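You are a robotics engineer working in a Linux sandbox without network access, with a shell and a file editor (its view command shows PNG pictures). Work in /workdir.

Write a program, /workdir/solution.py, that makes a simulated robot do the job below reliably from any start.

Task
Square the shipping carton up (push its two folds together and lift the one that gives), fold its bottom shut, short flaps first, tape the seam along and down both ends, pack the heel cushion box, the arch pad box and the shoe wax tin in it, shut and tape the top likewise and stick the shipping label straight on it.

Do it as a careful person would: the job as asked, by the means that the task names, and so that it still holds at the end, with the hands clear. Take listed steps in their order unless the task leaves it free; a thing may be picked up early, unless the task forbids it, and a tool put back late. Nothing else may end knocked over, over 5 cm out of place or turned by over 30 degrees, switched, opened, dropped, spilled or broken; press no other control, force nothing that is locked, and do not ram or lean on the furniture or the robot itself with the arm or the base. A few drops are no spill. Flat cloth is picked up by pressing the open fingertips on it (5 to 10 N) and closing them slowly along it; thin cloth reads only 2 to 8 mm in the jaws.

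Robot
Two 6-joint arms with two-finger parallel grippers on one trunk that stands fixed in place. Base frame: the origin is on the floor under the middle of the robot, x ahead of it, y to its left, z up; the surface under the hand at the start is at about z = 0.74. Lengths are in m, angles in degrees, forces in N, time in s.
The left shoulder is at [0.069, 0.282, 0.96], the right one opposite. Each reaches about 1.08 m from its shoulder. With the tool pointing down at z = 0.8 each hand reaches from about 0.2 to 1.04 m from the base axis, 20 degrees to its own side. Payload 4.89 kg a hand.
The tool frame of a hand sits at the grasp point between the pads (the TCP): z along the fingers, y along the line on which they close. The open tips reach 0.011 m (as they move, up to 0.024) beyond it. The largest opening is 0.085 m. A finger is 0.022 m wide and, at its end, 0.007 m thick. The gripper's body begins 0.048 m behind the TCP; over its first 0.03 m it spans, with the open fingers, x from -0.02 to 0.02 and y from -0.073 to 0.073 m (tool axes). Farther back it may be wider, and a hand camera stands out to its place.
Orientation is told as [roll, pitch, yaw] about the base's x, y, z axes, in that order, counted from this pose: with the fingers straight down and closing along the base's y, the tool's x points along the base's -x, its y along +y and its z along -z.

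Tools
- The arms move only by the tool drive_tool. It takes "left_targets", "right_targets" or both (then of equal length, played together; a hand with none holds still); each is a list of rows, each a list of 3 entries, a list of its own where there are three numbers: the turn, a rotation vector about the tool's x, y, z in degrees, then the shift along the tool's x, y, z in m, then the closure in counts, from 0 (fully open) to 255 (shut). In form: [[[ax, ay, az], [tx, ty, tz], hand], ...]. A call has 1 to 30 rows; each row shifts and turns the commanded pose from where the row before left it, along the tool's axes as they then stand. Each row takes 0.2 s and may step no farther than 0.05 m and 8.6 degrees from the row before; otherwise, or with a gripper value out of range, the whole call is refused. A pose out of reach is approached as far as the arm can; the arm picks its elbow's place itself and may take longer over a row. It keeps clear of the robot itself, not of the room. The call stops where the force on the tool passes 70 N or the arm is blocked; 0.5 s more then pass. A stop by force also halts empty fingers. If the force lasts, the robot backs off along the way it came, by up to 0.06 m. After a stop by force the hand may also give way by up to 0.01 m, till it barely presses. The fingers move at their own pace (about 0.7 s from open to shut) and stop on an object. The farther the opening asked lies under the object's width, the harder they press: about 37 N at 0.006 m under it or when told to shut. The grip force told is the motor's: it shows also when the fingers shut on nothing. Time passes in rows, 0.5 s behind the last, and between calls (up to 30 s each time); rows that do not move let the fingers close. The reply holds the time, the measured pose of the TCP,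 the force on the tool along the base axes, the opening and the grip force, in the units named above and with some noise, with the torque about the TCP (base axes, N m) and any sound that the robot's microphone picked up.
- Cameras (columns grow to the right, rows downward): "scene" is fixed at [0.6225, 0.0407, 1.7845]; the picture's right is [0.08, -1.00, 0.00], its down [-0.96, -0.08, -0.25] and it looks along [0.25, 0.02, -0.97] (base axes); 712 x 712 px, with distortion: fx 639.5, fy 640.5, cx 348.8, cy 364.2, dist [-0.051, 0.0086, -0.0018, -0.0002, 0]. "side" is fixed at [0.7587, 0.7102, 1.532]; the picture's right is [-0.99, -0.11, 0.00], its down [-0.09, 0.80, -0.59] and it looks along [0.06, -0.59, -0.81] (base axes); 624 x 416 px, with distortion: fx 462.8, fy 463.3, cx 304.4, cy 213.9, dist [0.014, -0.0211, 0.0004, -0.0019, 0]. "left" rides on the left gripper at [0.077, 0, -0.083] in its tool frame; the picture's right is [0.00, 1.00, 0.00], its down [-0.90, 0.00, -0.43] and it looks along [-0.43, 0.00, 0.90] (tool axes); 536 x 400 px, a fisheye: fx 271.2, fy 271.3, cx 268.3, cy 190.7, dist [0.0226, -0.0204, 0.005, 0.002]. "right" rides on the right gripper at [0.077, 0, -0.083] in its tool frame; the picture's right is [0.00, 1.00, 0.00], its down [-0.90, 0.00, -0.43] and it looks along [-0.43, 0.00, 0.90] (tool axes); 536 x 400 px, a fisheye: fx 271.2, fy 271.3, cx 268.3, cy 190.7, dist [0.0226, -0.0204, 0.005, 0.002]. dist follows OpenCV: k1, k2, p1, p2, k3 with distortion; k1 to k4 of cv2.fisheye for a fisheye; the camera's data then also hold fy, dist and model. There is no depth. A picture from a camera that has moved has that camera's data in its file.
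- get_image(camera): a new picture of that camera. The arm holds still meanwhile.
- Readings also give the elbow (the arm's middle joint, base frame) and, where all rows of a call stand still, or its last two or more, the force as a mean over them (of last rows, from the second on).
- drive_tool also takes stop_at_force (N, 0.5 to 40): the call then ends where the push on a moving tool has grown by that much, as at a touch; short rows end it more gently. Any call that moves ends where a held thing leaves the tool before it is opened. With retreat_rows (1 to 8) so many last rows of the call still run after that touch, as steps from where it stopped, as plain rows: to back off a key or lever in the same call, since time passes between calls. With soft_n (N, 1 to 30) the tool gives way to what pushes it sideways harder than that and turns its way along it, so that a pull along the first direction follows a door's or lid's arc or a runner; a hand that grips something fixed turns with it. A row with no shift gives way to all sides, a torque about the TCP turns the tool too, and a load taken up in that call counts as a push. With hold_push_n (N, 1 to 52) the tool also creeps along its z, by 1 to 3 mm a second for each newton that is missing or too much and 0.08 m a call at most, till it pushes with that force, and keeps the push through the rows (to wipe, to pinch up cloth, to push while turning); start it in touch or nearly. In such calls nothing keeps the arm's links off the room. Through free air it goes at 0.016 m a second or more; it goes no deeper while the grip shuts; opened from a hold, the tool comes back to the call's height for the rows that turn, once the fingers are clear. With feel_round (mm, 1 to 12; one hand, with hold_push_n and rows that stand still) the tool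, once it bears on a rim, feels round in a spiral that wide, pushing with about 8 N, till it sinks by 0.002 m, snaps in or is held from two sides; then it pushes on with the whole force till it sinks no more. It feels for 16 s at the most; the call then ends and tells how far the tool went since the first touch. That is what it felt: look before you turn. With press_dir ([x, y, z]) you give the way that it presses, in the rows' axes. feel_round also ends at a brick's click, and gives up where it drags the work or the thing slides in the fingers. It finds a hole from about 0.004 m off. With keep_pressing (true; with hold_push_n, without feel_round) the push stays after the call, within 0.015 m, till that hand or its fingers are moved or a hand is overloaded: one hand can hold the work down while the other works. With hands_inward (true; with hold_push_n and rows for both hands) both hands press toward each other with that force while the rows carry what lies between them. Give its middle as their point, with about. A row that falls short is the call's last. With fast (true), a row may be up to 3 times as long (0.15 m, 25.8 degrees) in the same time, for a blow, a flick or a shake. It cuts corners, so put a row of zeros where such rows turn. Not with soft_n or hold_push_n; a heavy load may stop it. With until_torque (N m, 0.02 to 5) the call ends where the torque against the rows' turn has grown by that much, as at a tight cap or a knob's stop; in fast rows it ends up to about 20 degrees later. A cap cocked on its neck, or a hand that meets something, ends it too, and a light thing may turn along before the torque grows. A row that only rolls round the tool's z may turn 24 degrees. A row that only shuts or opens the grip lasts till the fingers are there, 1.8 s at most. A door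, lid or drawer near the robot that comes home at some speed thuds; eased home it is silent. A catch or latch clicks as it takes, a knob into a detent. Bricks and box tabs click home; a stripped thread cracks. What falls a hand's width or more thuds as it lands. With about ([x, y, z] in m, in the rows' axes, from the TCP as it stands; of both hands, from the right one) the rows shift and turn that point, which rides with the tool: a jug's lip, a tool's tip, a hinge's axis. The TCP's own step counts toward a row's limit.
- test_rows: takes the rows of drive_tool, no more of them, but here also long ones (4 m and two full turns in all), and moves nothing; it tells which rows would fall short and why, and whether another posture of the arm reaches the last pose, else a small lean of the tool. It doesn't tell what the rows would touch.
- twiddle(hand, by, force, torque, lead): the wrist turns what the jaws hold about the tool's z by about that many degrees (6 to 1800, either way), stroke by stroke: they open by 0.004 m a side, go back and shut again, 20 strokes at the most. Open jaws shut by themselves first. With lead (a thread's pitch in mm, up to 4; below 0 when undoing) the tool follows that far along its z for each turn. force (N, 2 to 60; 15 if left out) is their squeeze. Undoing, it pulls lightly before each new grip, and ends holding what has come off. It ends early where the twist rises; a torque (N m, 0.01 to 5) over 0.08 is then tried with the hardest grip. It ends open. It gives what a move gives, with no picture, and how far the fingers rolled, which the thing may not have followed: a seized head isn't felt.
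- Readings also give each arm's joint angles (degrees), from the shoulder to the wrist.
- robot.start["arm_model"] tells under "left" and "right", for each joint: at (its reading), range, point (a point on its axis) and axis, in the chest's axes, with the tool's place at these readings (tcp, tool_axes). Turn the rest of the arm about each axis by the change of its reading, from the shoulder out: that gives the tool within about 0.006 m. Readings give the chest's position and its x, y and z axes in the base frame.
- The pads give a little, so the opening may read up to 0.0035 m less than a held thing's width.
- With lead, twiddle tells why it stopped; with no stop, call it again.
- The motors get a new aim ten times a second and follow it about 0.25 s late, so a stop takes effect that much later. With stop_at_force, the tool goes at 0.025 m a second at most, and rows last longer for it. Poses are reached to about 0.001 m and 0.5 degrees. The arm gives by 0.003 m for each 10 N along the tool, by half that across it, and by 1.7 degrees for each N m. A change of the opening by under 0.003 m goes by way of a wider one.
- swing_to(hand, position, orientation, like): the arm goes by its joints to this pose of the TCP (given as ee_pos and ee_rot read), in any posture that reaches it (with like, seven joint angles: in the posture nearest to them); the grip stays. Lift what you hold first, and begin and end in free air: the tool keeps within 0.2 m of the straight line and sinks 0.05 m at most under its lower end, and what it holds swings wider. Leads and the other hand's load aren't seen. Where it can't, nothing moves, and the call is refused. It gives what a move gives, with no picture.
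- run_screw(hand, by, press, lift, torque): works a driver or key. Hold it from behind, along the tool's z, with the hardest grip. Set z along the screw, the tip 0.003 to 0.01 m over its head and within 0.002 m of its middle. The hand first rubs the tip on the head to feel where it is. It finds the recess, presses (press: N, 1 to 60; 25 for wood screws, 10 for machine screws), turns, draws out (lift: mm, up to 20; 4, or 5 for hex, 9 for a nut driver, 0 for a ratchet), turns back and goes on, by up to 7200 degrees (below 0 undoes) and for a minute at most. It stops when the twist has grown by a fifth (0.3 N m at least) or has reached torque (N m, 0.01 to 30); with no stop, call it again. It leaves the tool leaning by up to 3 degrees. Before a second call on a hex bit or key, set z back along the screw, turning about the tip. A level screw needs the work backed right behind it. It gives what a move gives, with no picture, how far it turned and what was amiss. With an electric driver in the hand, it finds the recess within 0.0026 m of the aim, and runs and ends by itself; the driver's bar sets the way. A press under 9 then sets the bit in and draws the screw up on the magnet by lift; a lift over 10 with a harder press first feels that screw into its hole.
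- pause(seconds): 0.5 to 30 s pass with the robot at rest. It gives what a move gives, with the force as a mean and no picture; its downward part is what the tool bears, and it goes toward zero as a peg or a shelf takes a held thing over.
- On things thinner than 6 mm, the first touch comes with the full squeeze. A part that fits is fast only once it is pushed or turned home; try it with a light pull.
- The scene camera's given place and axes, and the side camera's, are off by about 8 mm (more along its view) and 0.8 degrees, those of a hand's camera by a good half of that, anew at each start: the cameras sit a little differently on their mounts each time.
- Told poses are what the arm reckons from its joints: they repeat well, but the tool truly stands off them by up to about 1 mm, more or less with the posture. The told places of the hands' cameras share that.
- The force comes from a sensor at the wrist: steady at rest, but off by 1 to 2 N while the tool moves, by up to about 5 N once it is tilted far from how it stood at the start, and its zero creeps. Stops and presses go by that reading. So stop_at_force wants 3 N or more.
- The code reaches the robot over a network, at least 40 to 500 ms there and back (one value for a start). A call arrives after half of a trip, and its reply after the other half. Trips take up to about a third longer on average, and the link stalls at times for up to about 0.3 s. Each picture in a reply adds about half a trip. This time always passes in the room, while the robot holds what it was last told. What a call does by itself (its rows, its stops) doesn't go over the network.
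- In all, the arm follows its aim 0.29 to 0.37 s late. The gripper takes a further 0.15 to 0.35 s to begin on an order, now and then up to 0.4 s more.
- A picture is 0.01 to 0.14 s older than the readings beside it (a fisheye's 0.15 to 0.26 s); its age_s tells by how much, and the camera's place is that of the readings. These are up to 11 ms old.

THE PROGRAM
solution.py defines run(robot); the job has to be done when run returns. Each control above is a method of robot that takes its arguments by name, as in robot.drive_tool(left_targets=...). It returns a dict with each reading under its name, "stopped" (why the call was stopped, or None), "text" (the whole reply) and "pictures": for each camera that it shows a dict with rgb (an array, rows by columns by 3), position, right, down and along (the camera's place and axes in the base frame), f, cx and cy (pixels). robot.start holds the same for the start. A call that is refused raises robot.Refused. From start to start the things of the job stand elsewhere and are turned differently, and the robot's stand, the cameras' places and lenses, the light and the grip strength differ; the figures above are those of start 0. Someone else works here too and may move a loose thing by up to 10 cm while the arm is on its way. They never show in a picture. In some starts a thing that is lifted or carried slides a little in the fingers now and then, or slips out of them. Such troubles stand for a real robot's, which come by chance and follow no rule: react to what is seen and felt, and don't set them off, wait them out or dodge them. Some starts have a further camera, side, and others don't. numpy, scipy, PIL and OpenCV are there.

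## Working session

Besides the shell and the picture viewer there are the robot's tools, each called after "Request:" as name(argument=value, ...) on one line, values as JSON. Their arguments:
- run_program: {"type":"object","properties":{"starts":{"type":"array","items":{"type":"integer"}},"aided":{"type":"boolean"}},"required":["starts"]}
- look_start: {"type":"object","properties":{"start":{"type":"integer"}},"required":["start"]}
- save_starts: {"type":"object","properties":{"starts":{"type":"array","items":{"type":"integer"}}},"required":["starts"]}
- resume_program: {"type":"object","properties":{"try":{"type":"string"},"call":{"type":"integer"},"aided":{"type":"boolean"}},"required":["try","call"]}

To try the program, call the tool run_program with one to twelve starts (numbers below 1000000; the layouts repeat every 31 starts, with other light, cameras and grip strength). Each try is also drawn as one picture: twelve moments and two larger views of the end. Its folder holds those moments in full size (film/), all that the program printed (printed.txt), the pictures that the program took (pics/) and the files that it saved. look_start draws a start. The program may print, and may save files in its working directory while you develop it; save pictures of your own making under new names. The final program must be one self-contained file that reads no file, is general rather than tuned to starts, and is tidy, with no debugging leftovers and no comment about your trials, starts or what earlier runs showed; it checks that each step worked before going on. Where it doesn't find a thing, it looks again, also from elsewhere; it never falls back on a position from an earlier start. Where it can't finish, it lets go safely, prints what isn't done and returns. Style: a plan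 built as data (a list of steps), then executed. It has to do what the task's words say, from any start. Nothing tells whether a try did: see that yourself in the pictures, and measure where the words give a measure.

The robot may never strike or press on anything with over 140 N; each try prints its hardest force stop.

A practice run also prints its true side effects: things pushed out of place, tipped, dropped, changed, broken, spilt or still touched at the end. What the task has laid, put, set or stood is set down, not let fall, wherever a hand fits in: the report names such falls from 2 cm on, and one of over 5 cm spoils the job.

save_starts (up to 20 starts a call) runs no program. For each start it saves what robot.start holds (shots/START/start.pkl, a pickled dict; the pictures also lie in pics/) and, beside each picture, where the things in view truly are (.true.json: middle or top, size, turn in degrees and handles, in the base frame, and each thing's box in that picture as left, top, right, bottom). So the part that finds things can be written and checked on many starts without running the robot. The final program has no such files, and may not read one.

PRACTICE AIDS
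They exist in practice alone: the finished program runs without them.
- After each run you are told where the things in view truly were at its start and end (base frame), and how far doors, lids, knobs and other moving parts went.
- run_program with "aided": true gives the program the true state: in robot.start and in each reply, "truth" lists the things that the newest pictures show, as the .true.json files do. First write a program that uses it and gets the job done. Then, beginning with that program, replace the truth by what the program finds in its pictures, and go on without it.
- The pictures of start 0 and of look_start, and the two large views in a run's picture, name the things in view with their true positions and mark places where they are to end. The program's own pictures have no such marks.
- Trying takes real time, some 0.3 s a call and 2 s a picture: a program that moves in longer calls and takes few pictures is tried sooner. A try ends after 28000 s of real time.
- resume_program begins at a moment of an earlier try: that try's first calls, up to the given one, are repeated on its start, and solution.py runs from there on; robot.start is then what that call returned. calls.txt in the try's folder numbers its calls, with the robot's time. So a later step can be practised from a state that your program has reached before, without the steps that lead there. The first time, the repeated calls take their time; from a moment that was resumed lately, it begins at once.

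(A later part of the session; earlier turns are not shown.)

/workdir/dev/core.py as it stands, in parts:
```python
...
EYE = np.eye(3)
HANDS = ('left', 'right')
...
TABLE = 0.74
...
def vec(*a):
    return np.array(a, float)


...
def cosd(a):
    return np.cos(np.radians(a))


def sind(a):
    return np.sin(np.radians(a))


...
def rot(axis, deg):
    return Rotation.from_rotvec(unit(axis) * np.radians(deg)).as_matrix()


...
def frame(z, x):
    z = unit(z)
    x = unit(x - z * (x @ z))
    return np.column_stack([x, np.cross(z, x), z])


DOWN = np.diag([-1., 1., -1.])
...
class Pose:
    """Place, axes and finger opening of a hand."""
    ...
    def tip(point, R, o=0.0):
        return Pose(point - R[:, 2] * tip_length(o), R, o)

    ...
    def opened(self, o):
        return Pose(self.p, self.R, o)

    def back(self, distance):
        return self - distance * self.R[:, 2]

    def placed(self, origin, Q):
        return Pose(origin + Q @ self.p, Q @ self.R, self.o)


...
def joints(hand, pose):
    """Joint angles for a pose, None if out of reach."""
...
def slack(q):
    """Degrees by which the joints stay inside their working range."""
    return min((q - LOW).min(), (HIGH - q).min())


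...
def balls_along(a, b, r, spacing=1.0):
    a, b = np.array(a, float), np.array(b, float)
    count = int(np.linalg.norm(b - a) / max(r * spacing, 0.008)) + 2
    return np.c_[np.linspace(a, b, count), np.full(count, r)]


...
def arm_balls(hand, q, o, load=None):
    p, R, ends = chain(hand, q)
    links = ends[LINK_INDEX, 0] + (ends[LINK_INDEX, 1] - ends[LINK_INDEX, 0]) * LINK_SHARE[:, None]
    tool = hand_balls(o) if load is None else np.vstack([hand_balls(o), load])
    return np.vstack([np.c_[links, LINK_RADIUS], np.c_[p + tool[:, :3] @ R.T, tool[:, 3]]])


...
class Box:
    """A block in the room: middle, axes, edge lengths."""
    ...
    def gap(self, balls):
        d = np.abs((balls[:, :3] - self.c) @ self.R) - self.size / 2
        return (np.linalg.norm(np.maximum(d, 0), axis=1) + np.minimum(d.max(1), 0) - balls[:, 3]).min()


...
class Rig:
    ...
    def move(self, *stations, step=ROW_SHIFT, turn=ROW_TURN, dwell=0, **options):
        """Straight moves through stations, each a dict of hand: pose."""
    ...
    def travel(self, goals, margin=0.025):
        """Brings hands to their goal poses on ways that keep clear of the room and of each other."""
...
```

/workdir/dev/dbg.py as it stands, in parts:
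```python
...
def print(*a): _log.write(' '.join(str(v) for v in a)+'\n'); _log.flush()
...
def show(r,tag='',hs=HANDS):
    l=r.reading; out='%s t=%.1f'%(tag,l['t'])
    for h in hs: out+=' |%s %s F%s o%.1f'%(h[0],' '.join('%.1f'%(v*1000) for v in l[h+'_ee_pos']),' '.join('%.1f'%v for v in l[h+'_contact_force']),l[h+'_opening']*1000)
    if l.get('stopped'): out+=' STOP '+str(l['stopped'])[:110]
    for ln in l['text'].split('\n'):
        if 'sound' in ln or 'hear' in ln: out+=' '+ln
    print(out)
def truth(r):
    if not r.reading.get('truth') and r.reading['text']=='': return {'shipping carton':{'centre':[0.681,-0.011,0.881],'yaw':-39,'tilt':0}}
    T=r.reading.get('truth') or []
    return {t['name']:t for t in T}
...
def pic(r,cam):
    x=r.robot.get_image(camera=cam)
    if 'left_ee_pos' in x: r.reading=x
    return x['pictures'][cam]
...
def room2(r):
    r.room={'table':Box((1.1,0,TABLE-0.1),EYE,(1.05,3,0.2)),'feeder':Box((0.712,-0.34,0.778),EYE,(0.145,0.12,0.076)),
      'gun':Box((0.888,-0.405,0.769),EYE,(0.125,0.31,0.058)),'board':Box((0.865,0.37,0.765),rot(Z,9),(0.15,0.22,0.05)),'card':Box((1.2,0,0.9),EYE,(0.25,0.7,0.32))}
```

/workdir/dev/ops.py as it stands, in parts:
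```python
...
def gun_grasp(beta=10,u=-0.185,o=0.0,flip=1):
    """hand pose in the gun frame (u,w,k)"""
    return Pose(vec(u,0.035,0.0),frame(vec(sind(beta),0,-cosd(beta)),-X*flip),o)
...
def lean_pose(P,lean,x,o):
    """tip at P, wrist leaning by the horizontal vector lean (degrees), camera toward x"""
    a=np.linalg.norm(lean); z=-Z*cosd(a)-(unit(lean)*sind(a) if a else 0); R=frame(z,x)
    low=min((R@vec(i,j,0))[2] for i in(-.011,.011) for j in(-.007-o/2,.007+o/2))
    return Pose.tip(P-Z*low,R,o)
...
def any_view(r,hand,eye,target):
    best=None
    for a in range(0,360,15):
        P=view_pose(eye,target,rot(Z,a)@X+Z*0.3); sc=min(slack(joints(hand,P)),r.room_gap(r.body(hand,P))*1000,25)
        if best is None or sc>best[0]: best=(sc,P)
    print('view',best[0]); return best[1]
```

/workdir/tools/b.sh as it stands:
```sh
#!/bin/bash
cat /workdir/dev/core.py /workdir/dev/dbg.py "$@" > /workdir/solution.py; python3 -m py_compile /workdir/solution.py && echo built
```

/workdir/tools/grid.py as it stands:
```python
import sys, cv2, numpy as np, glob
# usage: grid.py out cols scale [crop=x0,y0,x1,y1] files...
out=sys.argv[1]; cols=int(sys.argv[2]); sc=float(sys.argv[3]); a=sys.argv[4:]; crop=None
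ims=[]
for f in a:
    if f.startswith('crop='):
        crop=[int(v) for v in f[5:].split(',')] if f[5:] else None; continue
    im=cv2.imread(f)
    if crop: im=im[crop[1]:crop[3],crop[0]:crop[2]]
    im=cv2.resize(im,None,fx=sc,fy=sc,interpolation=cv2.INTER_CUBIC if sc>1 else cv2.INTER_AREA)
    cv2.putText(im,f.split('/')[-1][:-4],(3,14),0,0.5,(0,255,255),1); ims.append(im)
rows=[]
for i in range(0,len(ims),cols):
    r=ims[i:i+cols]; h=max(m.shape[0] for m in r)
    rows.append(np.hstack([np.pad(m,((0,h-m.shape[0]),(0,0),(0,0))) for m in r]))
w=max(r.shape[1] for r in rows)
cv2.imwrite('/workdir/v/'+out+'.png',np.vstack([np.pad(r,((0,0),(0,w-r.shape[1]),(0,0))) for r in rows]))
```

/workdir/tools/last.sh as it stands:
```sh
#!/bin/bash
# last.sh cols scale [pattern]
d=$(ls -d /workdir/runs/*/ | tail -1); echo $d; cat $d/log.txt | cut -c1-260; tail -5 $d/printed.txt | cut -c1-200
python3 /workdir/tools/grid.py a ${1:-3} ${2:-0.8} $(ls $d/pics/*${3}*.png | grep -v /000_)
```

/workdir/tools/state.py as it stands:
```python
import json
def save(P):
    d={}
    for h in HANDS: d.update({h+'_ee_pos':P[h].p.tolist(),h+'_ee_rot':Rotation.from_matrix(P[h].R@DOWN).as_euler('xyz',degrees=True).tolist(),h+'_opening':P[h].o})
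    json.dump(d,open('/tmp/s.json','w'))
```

View /workdir/v/b.png

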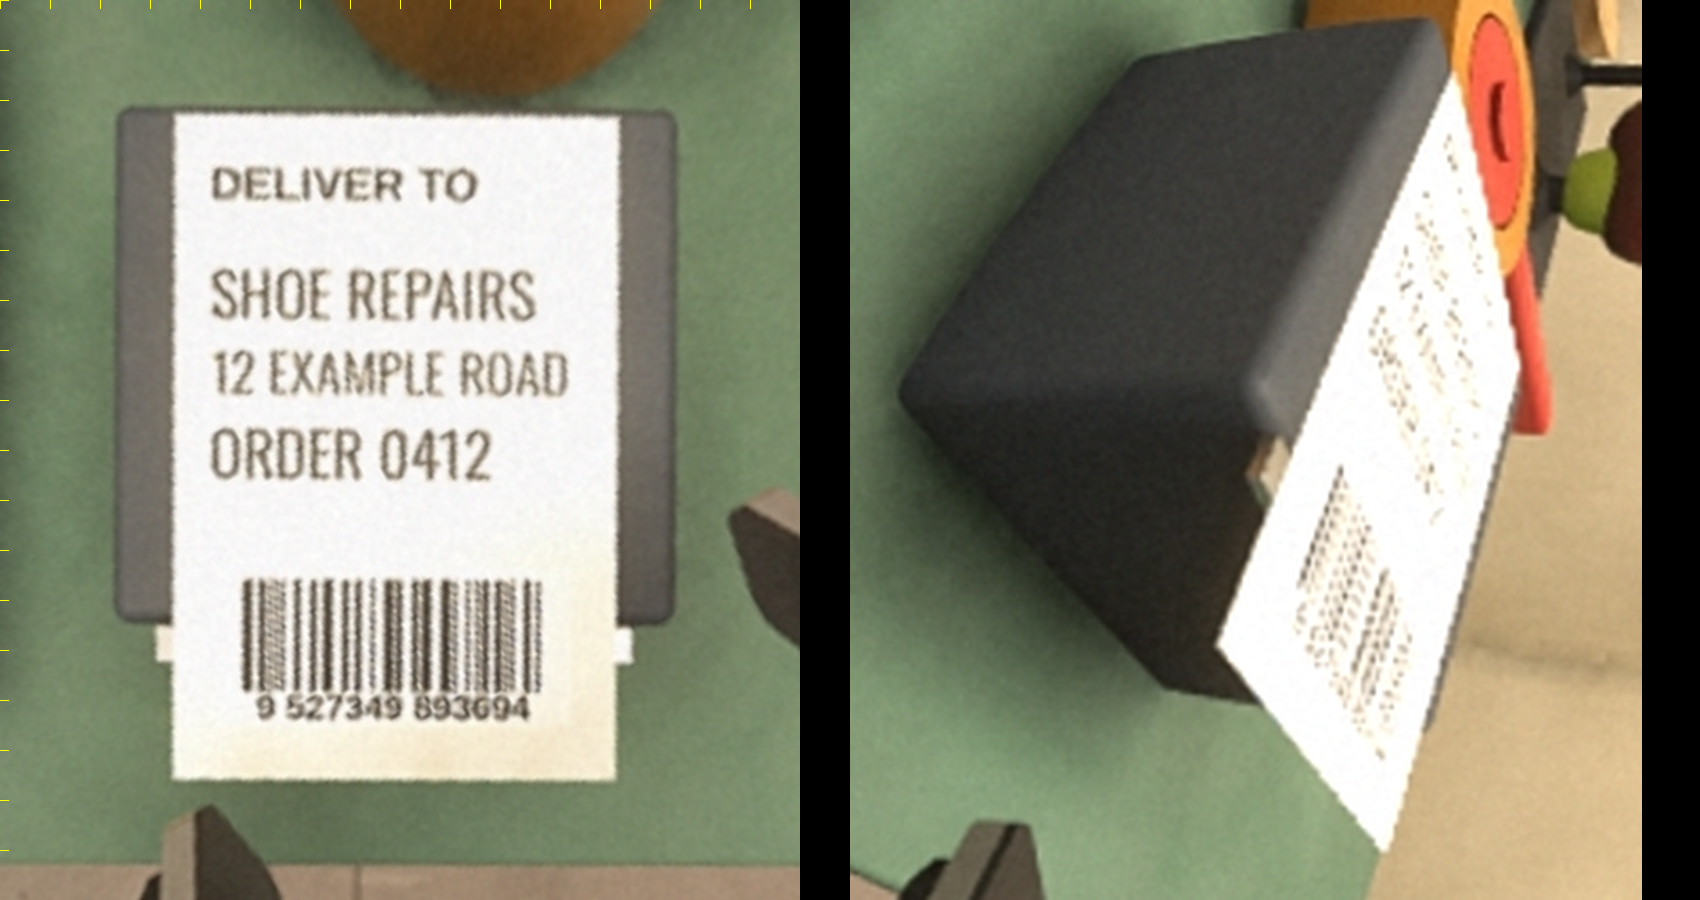

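```bash
cd /workdir && python3 - <<'E'
exec(open('/workdir/dev/core.py').read()); exec(open('/workdir/dev/ops.py').read()); exec(open('/workdir/tools/state.py').read())
t=rot(Z,51)@Y;k=np.cross(Z,t)
def LP(P,d,pitch,side,o=0): return Pose.tip(P,frame(d*cosd(pitch)-Z*sind(pitch),np.cross(Z,d)*side),o)
for h in HANDS:
  for side in(1,-1):
    for pitch in(10,25,45):
      o=[]
      for P,d in [(vec(0.655,-0.34,0.815),rot(Z,a)@X) for a in(-35,0,35)]+[(vec(0.74,0.06,0.855)-d*0.055,d) for d in(-t,t,X,Y)]:
        q=joints(h,LP(P,d,pitch,side)); b=arm_balls(h,q,0); o.append('%4.0f/%3.0f'%(slack(q),Box((1.1,0,TABLE-0.1),EYE,(1.05,3,0.2)).gap(b)*1000))
      print(h,side,pitch,*o)
E
```

```text
left 1 10   27/ -6    0/ 28  -13/ 43   20/ 67  -13/ 60   26/ 66  -13/ 65
left 1 25   35/ 55   25/ 59  -13/ 62   37/ 95  -13/ 76   45/ 95  -13/ 89
left 1 45   42/ 71   28/ 71  -13/ 69   40/111  -13/ 91   46/111  -13/111
left -1 10   27/ -6    0/ 28  -13/ 43   20/ 67  -13/ 60   26/ 66  -13/ 65
left -1 25   35/ 55   25/ 59  -13/ 62   37/ 95  -13/ 76   45/ 95  -13/ 89
left -1 45   42/ 71   28/ 71  -13/ 69   40/111  -13/ 91   46/111  -13/111
right 1 10   16/ 29   -4/ 32   12/ 29   -4/ 69  -13/ 64   37/ 49   -4/ 69
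right 1 25   33/ 55   18/ 59   22/ 55    2/ 95  -13/ 87   41/ 95   11/ 95
right 1 45   30/ 71   21/ 71   23/ 71    3/111  -13/107   52/111   32/111
right -1 10   16/ 29   -4/ 32   12/ 29   -4/ 69  -13/ 64   37/ 49   -4/ 69
right -1 25   33/ 55   18/ 59   22/ 55   11/ 95  -13/ 87   41/ 95    1/ 95
right -1 45   30/ 71   21/ 71   23/ 71   32/111  -13/107   52/111    3/111
```

```bash
cd /workdir && cat >> dev/ops.py <<'E'
def pinch_pose(P,d,pitch,o=0,side=-1):
    return Pose.tip(P,frame(d*cosd(pitch)-Z*sind(pitch),np.cross(Z,d)*side),0).opened(o)
def lab(r,tag):
    show(r,tag); L=truth(r).get('shipping label'); print('   ',L and {k:v for k,v in L.items() if k not in('name','box')})
E
cat > dev/e11.py <<'E'
@guarded
def run(r):
    room2(r); t=rot(Z,51)@Y;k=np.cross(Z,t);T=vec(0.74,0.0595,0.9338)
    r.room['carton']=Box(T-Z*0.098,rot(Z,51),(0.19,0.23,0.196))
    E=vec(0.640,-0.34,0.8155); P=E+X*0.016
    r.travel({'left':any_view(r,'left',vec(0.62,-0.13,0.88),vec(0.68,-0.34,0.83)),'right':pinch_pose(P-X*0.045,X,20,0.03)},margin=0.015); pic(r,'right'); lab(r,'pre')
    r.move({'right':pinch_pose(P,X,20,0.03)},step=0.015); lab(r,'at'); pic(r,'left')
    r.move({'right':pinch_pose(P,X,20)},dwell=4); lab(r,'shut'); pic(r,'left')
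    for dx,dz in((0,0.008),(0.001,0.02),(0.005,0.04),(0.012,0.06),(0.02,0.09),(0.02,0.13)):
        r.move({'right':pinch_pose(P+X*dx+Z*dz,X,20)},step=0.01,may_stop=True); lab(r,'up')
        if dz in(0.02,0.06,0.13): pic(r,'left')
    pic(r,'right')
    r.load['right']=balls_along((0,0,0.07),(0,0,0.1),0.05)
    r.travel({'left':any_view(r,'left',T-k*0.2+Z*0.1,T+Z*0.06)})
    r.travel({'right':pinch_pose(T+t*0.053+k*0.03+Z*0.1,-t,30)},margin=0.015); lab(r,'over'); pic(r,'left'); pic(r,'right'); pic(r,'side')
E
tools/b.sh dev/ops.py dev/e11.py; python3 - <<'E'
exec(open('/workdir/dev/core.py').read()); exec(open('/workdir/dev/ops.py').read()); exec(open('/workdir/tools/state.py').read())
t=rot(Z,51)@Y;T=vec(0.739,0.0602,0.935)
G=gun_grasp(10,flip=-1).placed(vec(0.9395,-0.2625,0.769),np.column_stack([Y,-X,Z]))
save({'left':Pose(vec(0.581,0.17,0.984),DOWN,0.085),'right':G.opened(0.06).back(0.08)})
E
python3 tools/dry.py /tmp/s.json | grep '!!\|view\|FAIL'
```

```text
built
view 3.548038164370278
   !! call 1 run line 466 {'l-table': 0.0053, 'l-carton': 0.0035}
   !! call 2 run line 467 {'r-feeder': -0.0098}
   !! call 3 run line 468 {'r-feeder': -0.0064}
   !! call 4 run line 470 {'r-feeder': 0.0016}
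   !! call 5 run line 470 {'r-feeder': 0.0076}
view 9.669109646229757
   !! call 12 run line 475 {'r-carton': 0.0119}
```

```bash
cd /workdir && python3 - <<'E'
s=open('dev/e11.py').read()
s=s.replace("'left':any_view(r,'left',vec(0.62,-0.13,0.88),vec(0.68,-0.34,0.83)),","").replace("pic(r,'left')\n","pic(r,'right')\n").replace("    pic(r,'right')\n    r.load","    pic(r,'side')\n    r.load").replace("T-k*0.2+Z*0.1,T+Z*0.06","T-k*0.22+Z*0.14,T+Z*0.06")
open('dev/e11.py','w').write(s)
E
tools/b.sh dev/ops.py dev/e11.py; python3 tools/dry.py /tmp/s.json | grep '!!\|view\|FAIL'
```

```text
built
   !! call 2 run line 467 {'r-feeder': -0.0098}
   !! call 3 run line 468 {'r-feeder': -0.0064}
   !! call 4 run line 470 {'r-feeder': 0.0016}
   !! call 5 run line 470 {'r-feeder': 0.0076}
view 14.133739174840443
   !! call 11 run line 475 {'r-carton': 0.0119}
```

Request:
resume_program(try="024_start2", call=149, aided=true)

```text
start 2: the program ran to its end; ended at 360 s after 22 calls; force stops 0; side effects: order label is still touched; picture: runs/025_start2/film.png
truly, at the start (base frame, m): shipping carton middle [0.788, 0.07, 0.742], turned -90.0 degrees; heel cushion box middle [0.853, 0.449, 0.767], turned -171.0 degrees; shipping carton inside top [0.743, 0.07, 0.833], turned -90.0 degrees; arch pad box middle [0.865, 0.37, 0.764], turned -171.0 degrees; shoe wax tin middle [0.877, 0.292, 0.761], turned -171.0 degrees; shipping label middle [0.709, -0.34, 0.815], turned -90.0 degrees; shipping carton back bottom flap middle [0.692, -0.11, 0.752], turned to 0.0 degrees (shut 90.0, open 0.0); shipping carton right bottom flap middle [0.696, -0.13, 0.745], turned to -0.0 degrees (shut 90.0, open 0.0); shipping carton back wall middle [0.788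, -0.11, 0.752], turned to 178.0 degrees (shut 90.0, open 0.0); shipping carton right wall middle [0.788, -0.13, 0.745], turned to 2.0 degrees (shut 90.0, open 0.0); label feeder middle [0.723, -0.34, 0.777], turned -90.0 degrees; shipping carton back top flap middle [0.884, -0.11, 0.752], turned to 0.0 degrees (shut 90.0, open 0.0); shipping carton right top flap middle [0.88, -0.13, 0.745], turned to -0.0 degrees (shut 90.0, open 0.0); shipping carton front bottom flap middle [0.692, 0.07, 0.742], turned to 0.0 degrees (shut 90.0, open 0.0); shipping carton left bottom flap middle [0.696, 0.09, 0.749], turned to 0.0 degrees (shut 90.0, open 0.0); shipping carton left wall middle [0.788, 0.09, 0.749], turned to 2.0 degrees (shut 90.0, open 0.0)
truly, at the end (base frame, m): shipping carton middle [0.683, -0.012, 0.881], turned -39.0 degrees; heel cushion box middle [0.853, 0.449, 0.767], turned -171.0 degrees; shipping carton inside top [0.74, 0.06, 0.926], turned -39.0 degrees; arch pad box middle [0.865, 0.37, 0.764], turned -171.0 degrees; shoe wax tin middle [0.877, 0.292, 0.761], turned -171.0 degrees; shipping label middle [0.705, 0.048, 0.991], turned -129.0 degrees; shipping carton left bottom flap middle [0.689, 0.101, 0.928], turned to 90.0 degrees (shut 90.0, open 0.0); shipping carton back bottom flap middle [0.771, 0.095, 0.932], turned to 90.2 degrees (shut 90.0, open 0.0); shipping carton front bottom flap middle [0.711, 0.024, 0.932], turned to 90.2 degrees (shut 90.0, open 0.0); shipping carton back wall middle [0.799, 0.13, 0.881], turned to 90.6 degrees (shut 90.0, open 0.0); shipping carton left wall middle [0.654, 0.13, 0.881], turned to 89.4 degrees (shut 90.0, open 0.0); shipping carton right bottom flap middle [0.793, 0.018, 0.928], turned to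 90.0 degrees (shut 90.0, open 0.0); shipping carton right wall middle [0.828, -0.011, 0.881], turned to 89.4 degrees (shut 90.0, open 0.0); shipping carton back top flap middle [0.799, 0.129, 0.785], turned to 1.4 degrees (shut 90.0, open 0.0); shipping carton left top flap middle [0.654, 0.13, 0.789], turned to -0.0 degrees (shut 90.0, open 0.0); shipping carton front top flap middle [0.683, -0.012, 0.785], turned to 0.4 degrees (shut 90.0, open 0.0)
truly, parts that move: shipping carton back bottom flap turns from 90 (shut) to 0 (open) degrees: 0 at the start, 0 to 90.3 on the way, 90.2 at the end; shipping carton right bottom flap turns from 90 (shut) to 0 (open) degrees: -0 at the start, -0 to 90 on the way, 90 at the end; shipping carton back wall turns from 90 (shut) to 0 (open) degrees: 178 at the start, 90.6 to 178 on the way, 90.6 at the end; shipping carton right wall turns from 90 (shut) to 0 (open) degrees: 2 at the start, 2 to 89.4 on the way, 89.4 at the end; shipping carton back top flap turns from 90 (shut) to 0 (open) degrees: 0 at the start, 0 to 1.6 on the way, 1.4 at the end; shipping carton right top flap turns from 90 (shut) to 0 (open) degrees: -0 at the start, -0 to -0 on the way, -0 at the end; shipping carton front bottom flap turns from 90 (shut) to 0 (open) degrees: 0 at the start, 0 to 90.3 on the way, 90.2 at the end; shipping carton left bottom flap turns from 90 (shut) to 0 (open) degrees: 0 at the start, 0 to 90 on the way, 90 at the end
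```

```bash
cd /workdir; tools/last.sh 4 0.85
```

```text
/workdir/runs/025_start2/
pre t=332.1 |l 581.6 170.0 984.1 F-0.3 -2.3 2.1 o84.8 |r 588.8 -340.4 822.8 F-0.7 1.2 -1.1 o29.7
    {'centre': [0.709, -0.34, 0.815], 'size': [0.092, 0.138, 0.0], 'yaw': -90.0, 'tilt': 0, 'foot_top_z': [0.815, 0.816]}
at t=333.8 |l 581.5 169.9 984.1 F0.1 -2.4 2.4 o84.8 |r 633.6 -340.1 822.2 F-0.5 1.1 -2.3 o29.7
    {'centre': [0.709, -0.34, 0.815], 'size': [0.092, 0.138, 0.0], 'yaw': -90.0, 'tilt': 0, 'foot_top_z': [0.815, 0.816]}
shut t=336.6 |l 581.3 170.1 984.2 F-0.1 -2.6 2.4 o84.8 |r 634.1 -340.3 828.2 F1.4 2.2 11.7 o1.9
    {'centre': [0.709, -0.34, 0.82], 'size': [0.092, 0.138, 0.0], 'yaw': -90.0, 'tilt': 0, 'foot_top_z': [0.815, 0.825]}
up t=337.9 |l 581.6 170.0 984.0 F0.3 -2.7 2.1 o84.8 |r 635.4 -340.1 832.3 F4.6 4.1 2.7 o0.3
    {'centre': [0.71, -0.34, 0.823], 'size': [0.092, 0.138, 0.0], 'yaw': -90.0, 'tilt': 0, 'foot_top_z': [0.815, 0.83]}
up t=339.1 |l 581.5 170.0 984.1 F0.4 -2.6 2.4 o84.8 |r 634.8 -340.6 842.4 F0.4 2.7 -1.6 o0.3
    {'centre': [0.709, -0.341, 0.828], 'size': [0.092, 0.138, 0.0], 'yaw': -90.0, 'tilt': 11, 'foot_top_z': [0.815, 0.84]}
up t=340.8 |l 581.5 170.0 984.0 F0.0 -2.9 2.2 o84.8 |r 638.3 -340.0 861.9 F0.6 0.8 -2.6 o0.3
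    {'centre': [0.71, -0.34, 0.837], 'size': [0.092, 0.138, 0.0], 'yaw': -90.0, 'tilt': 21, 'foot_top_z': [0.815, 0.86]}
up t=342.3 |l 581.5 170.0 984.0 F0.3 -2.5 2.6 o84.8 |r 645.8 -340.0 882.2 F-0.2 0.7 -2.1 o0.3
    {'centre': [0.713, -0.34, 0.848], 'size': [0.092, 0.138, 0.0], 'yaw': -90.0, 'tilt': 32, 'foot_top_z': [0.815, 0.88]}
up t=344.2 |l 581.5 170.0 984.1 F0.2 -2.2 2.5 o84.8 |r 653.8 -340.2 912.6 F0.0 0.7 -2.1 o0.3
    {'centre': [0.714, -0.34, 0.869], 'size': [0.092, 0.138, 0.0], 'yaw': -90.0, 'tilt': 43, 'foot_top_z': [0.828, 0.91]}
up t=345.9 |l 581.5 170.0 984.0 F0.4 -2.4 2.4 o84.8 |r 654.0 -339.9 952.6 F0.3 2.1 -3.0 o0.3
    {'centre': [0.715, -0.34, 0.909], 'size': [0.092, 0.138, 0.0], 'yaw': -90.0, 'tilt': 43, 'foot_top_z': [0.868, 0.95]}
view 14.133739174840443
over t=358.9 |l 787.4 172.4 1039.5 F0.1 -2.2 3.4 o84.8 |r 663.0 83.1 1043.4 F0.3 0.5 -1.6 o0.3
    {'centre': [0.706, 0.048, 0.992], 'size': [0.092, 0.138, 0.0], 'yaw': -129.0, 'tilt': 49, 'foot_top_z': [0.944, 1.04]}
```

View /workdir/v/a.png

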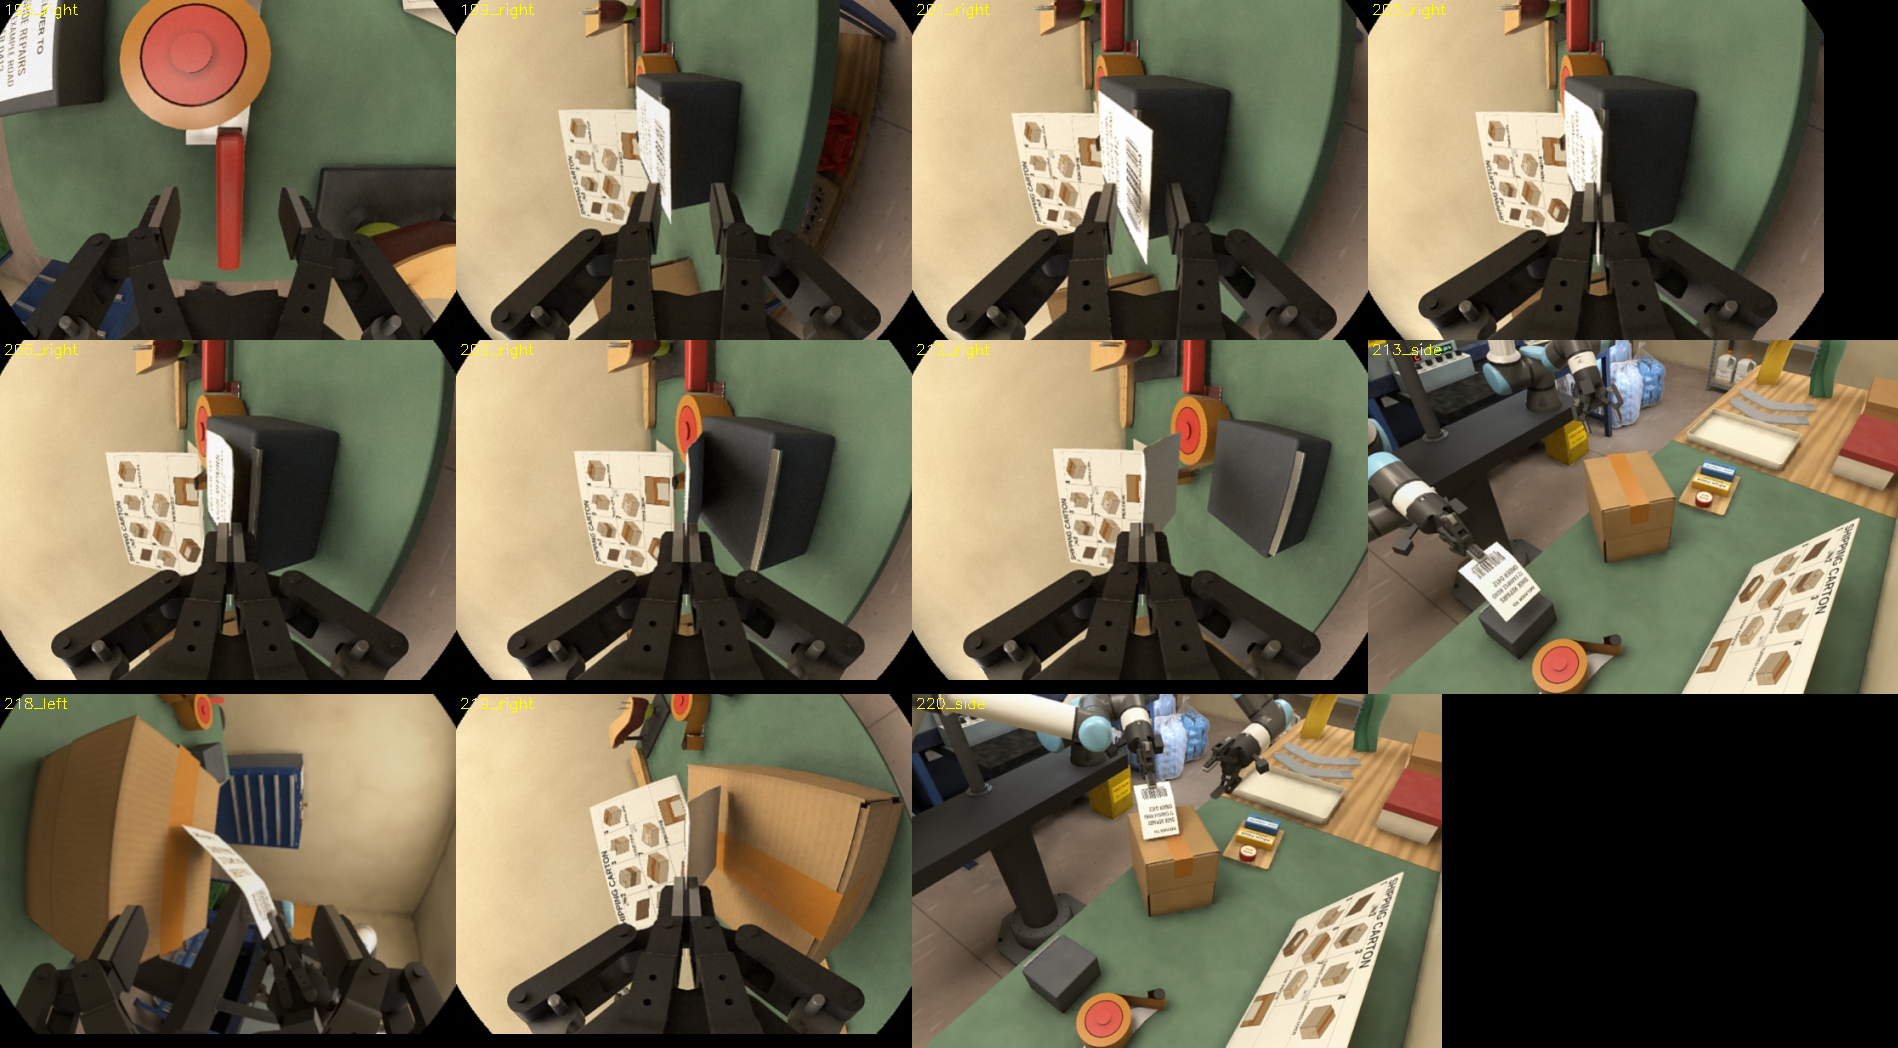

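```bash
cd /workdir && tail -1 runs/025_start2/calls.txt; cat > dev/e12.py <<'E'
@guarded
def run(r):
    room2(r); t=rot(Z,51)@Y;k=np.cross(Z,t);T=vec(0.74,0.0595,0.9338); r.aim['right'].o=0
    r.room['carton']=Box(T-Z*0.098,rot(Z,51),(0.19,0.23,0.196))
    def L2(tag):
        lab(r,tag); L=truth(r).get('shipping label')
        if L: d=np.array(L['centre'])-T; print('      s%.1f k%.1f z%.1f'%(d@t*1e3,d@k*1e3,d[2]*1e3))
    r.load['right']=balls_along((0,0,0.07),(0,0,0.1),0.01)
    E=T-t*0.069+k*0.038
    A=lambda a,rr,p: {'right':pinch_pose(E+(t*cosd(a)+Z*sind(a))*rr,-t,p)}
    r.move(A(55,0.135,30),A(51,0.12,30),step=0.02,dwell=2); L2('near')
    for a,rr in((45,0.119),(32,0.12),(20,0.121),(12,0.121),(7,0.119)):
        r.move(A(a,rr,28),step=0.008,dwell=1); L2(a)
        if a in(32,7): pic(r,'left')
    pic(r,'right')
    H=lambda s,z,kk=0,o=0.05: {'left':lean_pose(E+t*s+k*kk+Z*z,-k*8-t*8,-t,o)}
    r.travel(H(0.023,0.03),margin=0.015)
    r.move(H(0.023,-0.003),step=0.012,dwell=2); L2('p1'); r.move(H(0.023,0.01),H(0.06,0.01),H(0.06,-0.003),step=0.012,dwell=2); L2('p2'); pic(r,'right')
    r.load['right']=None
    P=r.aim['right']
    r.move({'right':P.opened(0.008)+Z*0.001},dwell=3); L2('open')
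    for d in(0.008,0.016,0.024,0.04):
        r.move({'right':P.opened(0.008).back(d)+Z*0.001},step=0.006,dwell=1); L2('back'); 
        if d in(0.016,0.04): pic(r,'right')
    r.move(H(0.06,0.05)); L2('off'); pic(r,'side'); pic(r,'left')
E
tools/b.sh dev/ops.py dev/e12.py; python3 - <<'E'
exec(open('/workdir/dev/core.py').read()); exec(open('/workdir/dev/ops.py').read()); exec(open('/workdir/tools/state.py').read())
t=rot(Z,51)@Y;k=np.cross(Z,t);T=vec(0.74,0.0595,0.9338)
import json
d=json.load(open('/workdir/runs/025_start2/pics/218_left.json')); R=np.array([d['right'],d['down'],d['along']]).T@CAM_AXES
save({'left':Pose(vec(0.7874,0.1724,1.0395),frame(R[:,2],R[:,0]),0.085),'right':pinch_pose(T+t*0.053+k*0.03+Z*0.1,-t,30)})
E
python3 tools/dry.py /tmp/s.json | grep '!!\|view\|FAIL'
```

```text
171 359.6 s get_image
built
   !! call 4 run line 473 {'r-carton': -0.0044}
   !! call 5 run line 473 {'r-carton': -0.0206}
   !! call 6 run line 473 {'r-carton': -0.0313}
   !! call 8 run line 478 {'l-carton': -0.002}
   !! call 9 run line 478 {'l-carton': -0.002}
   !! call 10 run line 481 {'r-carton': 0.0052}
   !! call 11 run line 483 {'r-carton': 0.0079}
```

Request:
resume_program(try="025_start2", call=171, aided=true)

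```text
start 2: the program ran to its end; ended at 389 s after 23 calls; force stops 0; side effects: none; picture: runs/026_start2/film.png
truly, at the start (base frame, m): shipping carton middle [0.788, 0.07, 0.742], turned -90.0 degrees; heel cushion box middle [0.853, 0.449, 0.767], turned -171.0 degrees; shipping carton inside top [0.743, 0.07, 0.833], turned -90.0 degrees; arch pad box middle [0.865, 0.37, 0.764], turned -171.0 degrees; shoe wax tin middle [0.877, 0.292, 0.761], turned -171.0 degrees; shipping label middle [0.709, -0.34, 0.815], turned -90.0 degrees; shipping carton back bottom flap middle [0.692, -0.11, 0.752], turned to 0.0 degrees (shut 90.0, open 0.0); shipping carton right bottom flap middle [0.696, -0.13, 0.745], turned to -0.0 degrees (shut 90.0, open 0.0); shipping carton back wall middle [0.788, -0.11, 0.752], turned to 178.0 degrees (shut 90.0, open 0.0); shipping carton right wall middle [0.788, -0.13, 0.745], turned to 2.0 degrees (shut 90.0, open 0.0); label feeder middle [0.723, -0.34, 0.777], turned -90.0 degrees; shipping carton back top flap middle [0.884, -0.11, 0.752], turned to 0.0 degrees (shut 90.0, open 0.0); shipping carton right top flap middle [0.88, -0.13, 0.745], turned to -0.0 degrees (shut 90.0, open 0.0); shipping carton front bottom flap middle [0.692, 0.07, 0.742], turned to 0.0 degrees (shut 90.0, open 0.0); shipping carton left bottom flap middle [0.696, 0.09, 0.749], turned to 0.0 degrees (shut 90.0, open 0.0); shipping carton left wall middle [0.788, 0.09, 0.749], turned to 2.0 degrees (shut 90.0, open 0.0)
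truly, at the end (base frame, m): shipping carton middle [0.683, -0.012, 0.881], turned -39.0 degrees; heel cushion box middle [0.853, 0.449, 0.767], turned -171.0 degrees; shipping carton inside top [0.741, 0.059, 0.926], turned -39.0 degrees; arch pad box middle [0.865, 0.37, 0.764], turned -171.0 degrees; shoe wax tin middle [0.877, 0.292, 0.761], turned -171.0 degrees; shipping label middle [0.717, 0.03, 0.934], turned -129.0 degrees; shipping carton left bottom flap middle [0.69, 0.1, 0.928], turned to 89.9 degrees (shut 90.0, open 0.0); shipping carton front bottom flap middle [0.712, 0.023, 0.932], turned to 90.1 degrees (shut 90.0, open 0.0); shipping carton left wall middle [0.654, 0.129, 0.881], turned to 89.4 degrees (shut 90.0, open 0.0); shipping carton right bottom flap middle [0.793, 0.017, 0.928], turned to 89.9 degrees (shut 90.0, open 0.0); shipping carton back bottom flap middle [0.771, 0.094, 0.932], turned to 90.1 degrees (shut 90.0, open 0.0); shipping carton right wall middle [0.829, -0.011, 0.881], turned to 89.4 degrees (shut 90.0, open 0.0); shipping carton back wall middle [0.8, 0.13, 0.881], turned to 90.6 degrees (shut 90.0, open 0.0); shipping carton left top flap middle [0.654, 0.129, 0.789], turned to -0.0 degrees (shut 90.0, open 0.0); shipping carton front top flap middle [0.684, -0.012, 0.785], turned to 0.6 degrees (shut 90.0, open 0.0); shipping carton right top flap middle [0.829, -0.012, 0.789], turned to -0.0 degrees (shut 90.0, open 0.0)
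truly, parts that move: shipping carton back bottom flap turns from 90 (shut) to 0 (open) degrees: 0 at the start, 0 to 90.2 on the way, 90.1 at the end; shipping carton right bottom flap turns from 90 (shut) to 0 (open) degrees: -0 at the start, -0 to 90 on the way, 89.9 at the end; shipping carton back wall turns from 90 (shut) to 0 (open) degrees: 178 at the start, 90.6 to 178 on the way, 90.6 at the end; shipping carton right wall turns from 90 (shut) to 0 (open) degrees: 2 at the start, 2 to 89.4 on the way, 89.4 at the end; shipping carton back top flap turns from 90 (shut) to 0 (open) degrees: 0 at the start, 0 to 1.4 on the way, 1.4 at the end; shipping carton right top flap turns from 90 (shut) to 0 (open) degrees: -0 at the start, -0 to -0 on the way, -0 at the end; shipping carton front bottom flap turns from 90 (shut) to 0 (open) degrees: 0 at the start, 0 to 90.2 on the way, 90.1 at the end; shipping carton left bottom flap turns from 90 (shut) to 0 (open) degrees: 0 at the start, 0 to 90 on the way, 89.9 at the end
```

```bash
cd /workdir; tools/last.sh 4 0.85 | sed "s/'size': \[0.092, 0.138, 0.0\], //"
```

```text
/workdir/runs/026_start2/
near t=361.7 |l 787.6 172.0 1039.6 F-0.7 -1.9 3.5 o84.8 |r 695.1 47.5 1039.1 F0.8 0.9 -1.6 o0.3
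    {'centre': [0.737, 0.013, 0.987], 'yaw': -129.0, 'tilt': 50, 'foot_top_z': [0.939, 1.035]}
      s-26.9 k38.0 z53.2
45 t=363.2 |l 787.7 172.0 1039.6 F-0.5 -2.2 3.7 o84.8 |r 687.7 52.8 1029.2 F0.9 0.6 -0.9 o0.3
    {'centre': [0.732, 0.017, 0.98], 'yaw': -129.0, 'tilt': 47, 'foot_top_z': [0.934, 1.025]}
      s-20.5 k38.1 z46.2
32 t=365.0 |l 787.7 172.0 1039.6 F0.3 -2.0 3.5 o84.8 |r 674.5 64.0 1008.7 F0.4 0.4 -0.6 o0.3
    {'centre': [0.726, 0.022, 0.969], 'yaw': -129.0, 'tilt': 34, 'foot_top_z': [0.934, 1.005]}
      s-12.7 k38.0 z35.2
20 t=367.1 |l 787.6 172.0 1039.6 F-0.2 -2.9 3.3 o84.8 |r 665.6 71.5 986.4 F0.7 1.0 -0.6 o0.3
    {'centre': [0.721, 0.027, 0.958], 'yaw': -129.0, 'tilt': 23, 'foot_top_z': [0.934, 0.983]}
      s-5.7 k37.2 z24.2
12 t=368.8 |l 787.7 172.0 1039.6 F-0.2 -2.2 3.1 o84.8 |r 662.1 74.2 970.0 F0.8 0.5 -0.7 o0.3
    {'centre': [0.718, 0.029, 0.95], 'yaw': -129.0, 'tilt': 11, 'foot_top_z': [0.934, 0.966]}
      s-2.1 k37.5 z16.2
7 t=370.3 |l 787.7 172.0 1039.6 F-0.5 -2.5 3.3 o84.8 |r 661.8 74.5 960.5 F0.0 1.5 -0.4 o0.3
    {'centre': [0.719, 0.028, 0.945], 'yaw': -129.0, 'tilt': 1, 'foot_top_z': [0.934, 0.957]}
      s-3.5 k37.7 z11.2
p1 t=375.6 |l 756.0 1.5 959.6 F-0.8 1.0 6.0 o50.0 |r 662.1 74.0 959.5 F1.0 0.0 -0.9 o0.3
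    {'centre': [0.719, 0.028, 0.945], 'yaw': -129.0, 'tilt': 0, 'foot_top_z': [0.934, 0.956]}
      s-3.5 k37.7 z11.2
p2 t=378.5 |l 727.6 25.3 959.3 F-1.0 1.3 5.6 o50.5 |r 662.1 74.0 959.5 F1.1 0.2 -2.2 o0.3
    {'centre': [0.719, 0.028, 0.945], 'yaw': -129.0, 'tilt': 0, 'foot_top_z': [0.934, 0.956]}
      s-3.5 k37.7 z11.2
open t=380.4 |l 727.6 25.3 959.2 F-1.2 1.1 4.9 o50.5 |r 661.8 74.1 960.7 F0.3 0.5 -1.6 o8.1
    {'centre': [0.718, 0.028, 0.943], 'yaw': -129.0, 'tilt': 0, 'foot_top_z': [0.934, 0.953]}
      s-2.7 k38.3 z9.2
back t=381.9 |l 727.6 25.3 959.2 F-1.2 1.3 4.8 o50.5 |r 656.2 78.2 964.3 F1.3 0.9 -0.6 o8.1
    {'centre': [0.718, 0.028, 0.944], 'yaw': -129.0, 'tilt': 0, 'foot_top_z': [0.934, 0.953]}
      s-2.7 k38.3 z10.2
back t=383.3 |l 727.6 25.3 959.2 F-1.2 1.1 4.6 o50.5 |r 651.3 82.9 968.1 F1.2 0.8 -1.1 o8.1
    {'centre': [0.717, 0.03, 0.934], 'yaw': -129.0, 'tilt': 0, 'foot_top_z': [0.934, 0.934]}
      s-0.7 k37.4 z0.2
back t=385.1 |l 727.6 25.3 959.2 F-1.2 0.9 5.1 o50.5 |r 645.2 87.2 972.0 F0.4 0.5 -1.8 o8.1
    {'centre': [0.717, 0.03, 0.934], 'yaw': -129.0, 'tilt': 0, 'foot_top_z': [0.934, 0.934]}
      s-0.7 k37.4 z0.2
back t=386.7 |l 727.6 25.3 959.2 F-0.9 1.2 4.9 o50.5 |r 634.6 96.2 979.3 F0.0 1.3 -1.4 o8.1
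    {'centre': [0.717, 0.029, 0.934], 'yaw': -129.0, 'tilt': 0, 'foot_top_z': [0.934, 0.934]}
      s-1.3 k38.2 z0.2
off t=388.3 |l 727.3 24.2 1010.0 F-1.0 0.9 0.6 o50.0 |r 634.7 96.2 979.1 F0.5 0.1 0.1 o8.1
    {'centre': [0.717, 0.03, 0.934], 'yaw': -129.0, 'tilt': 0, 'foot_top_z': [0.934, 0.935]}
      s-0.7 k37.4 z0.2
```

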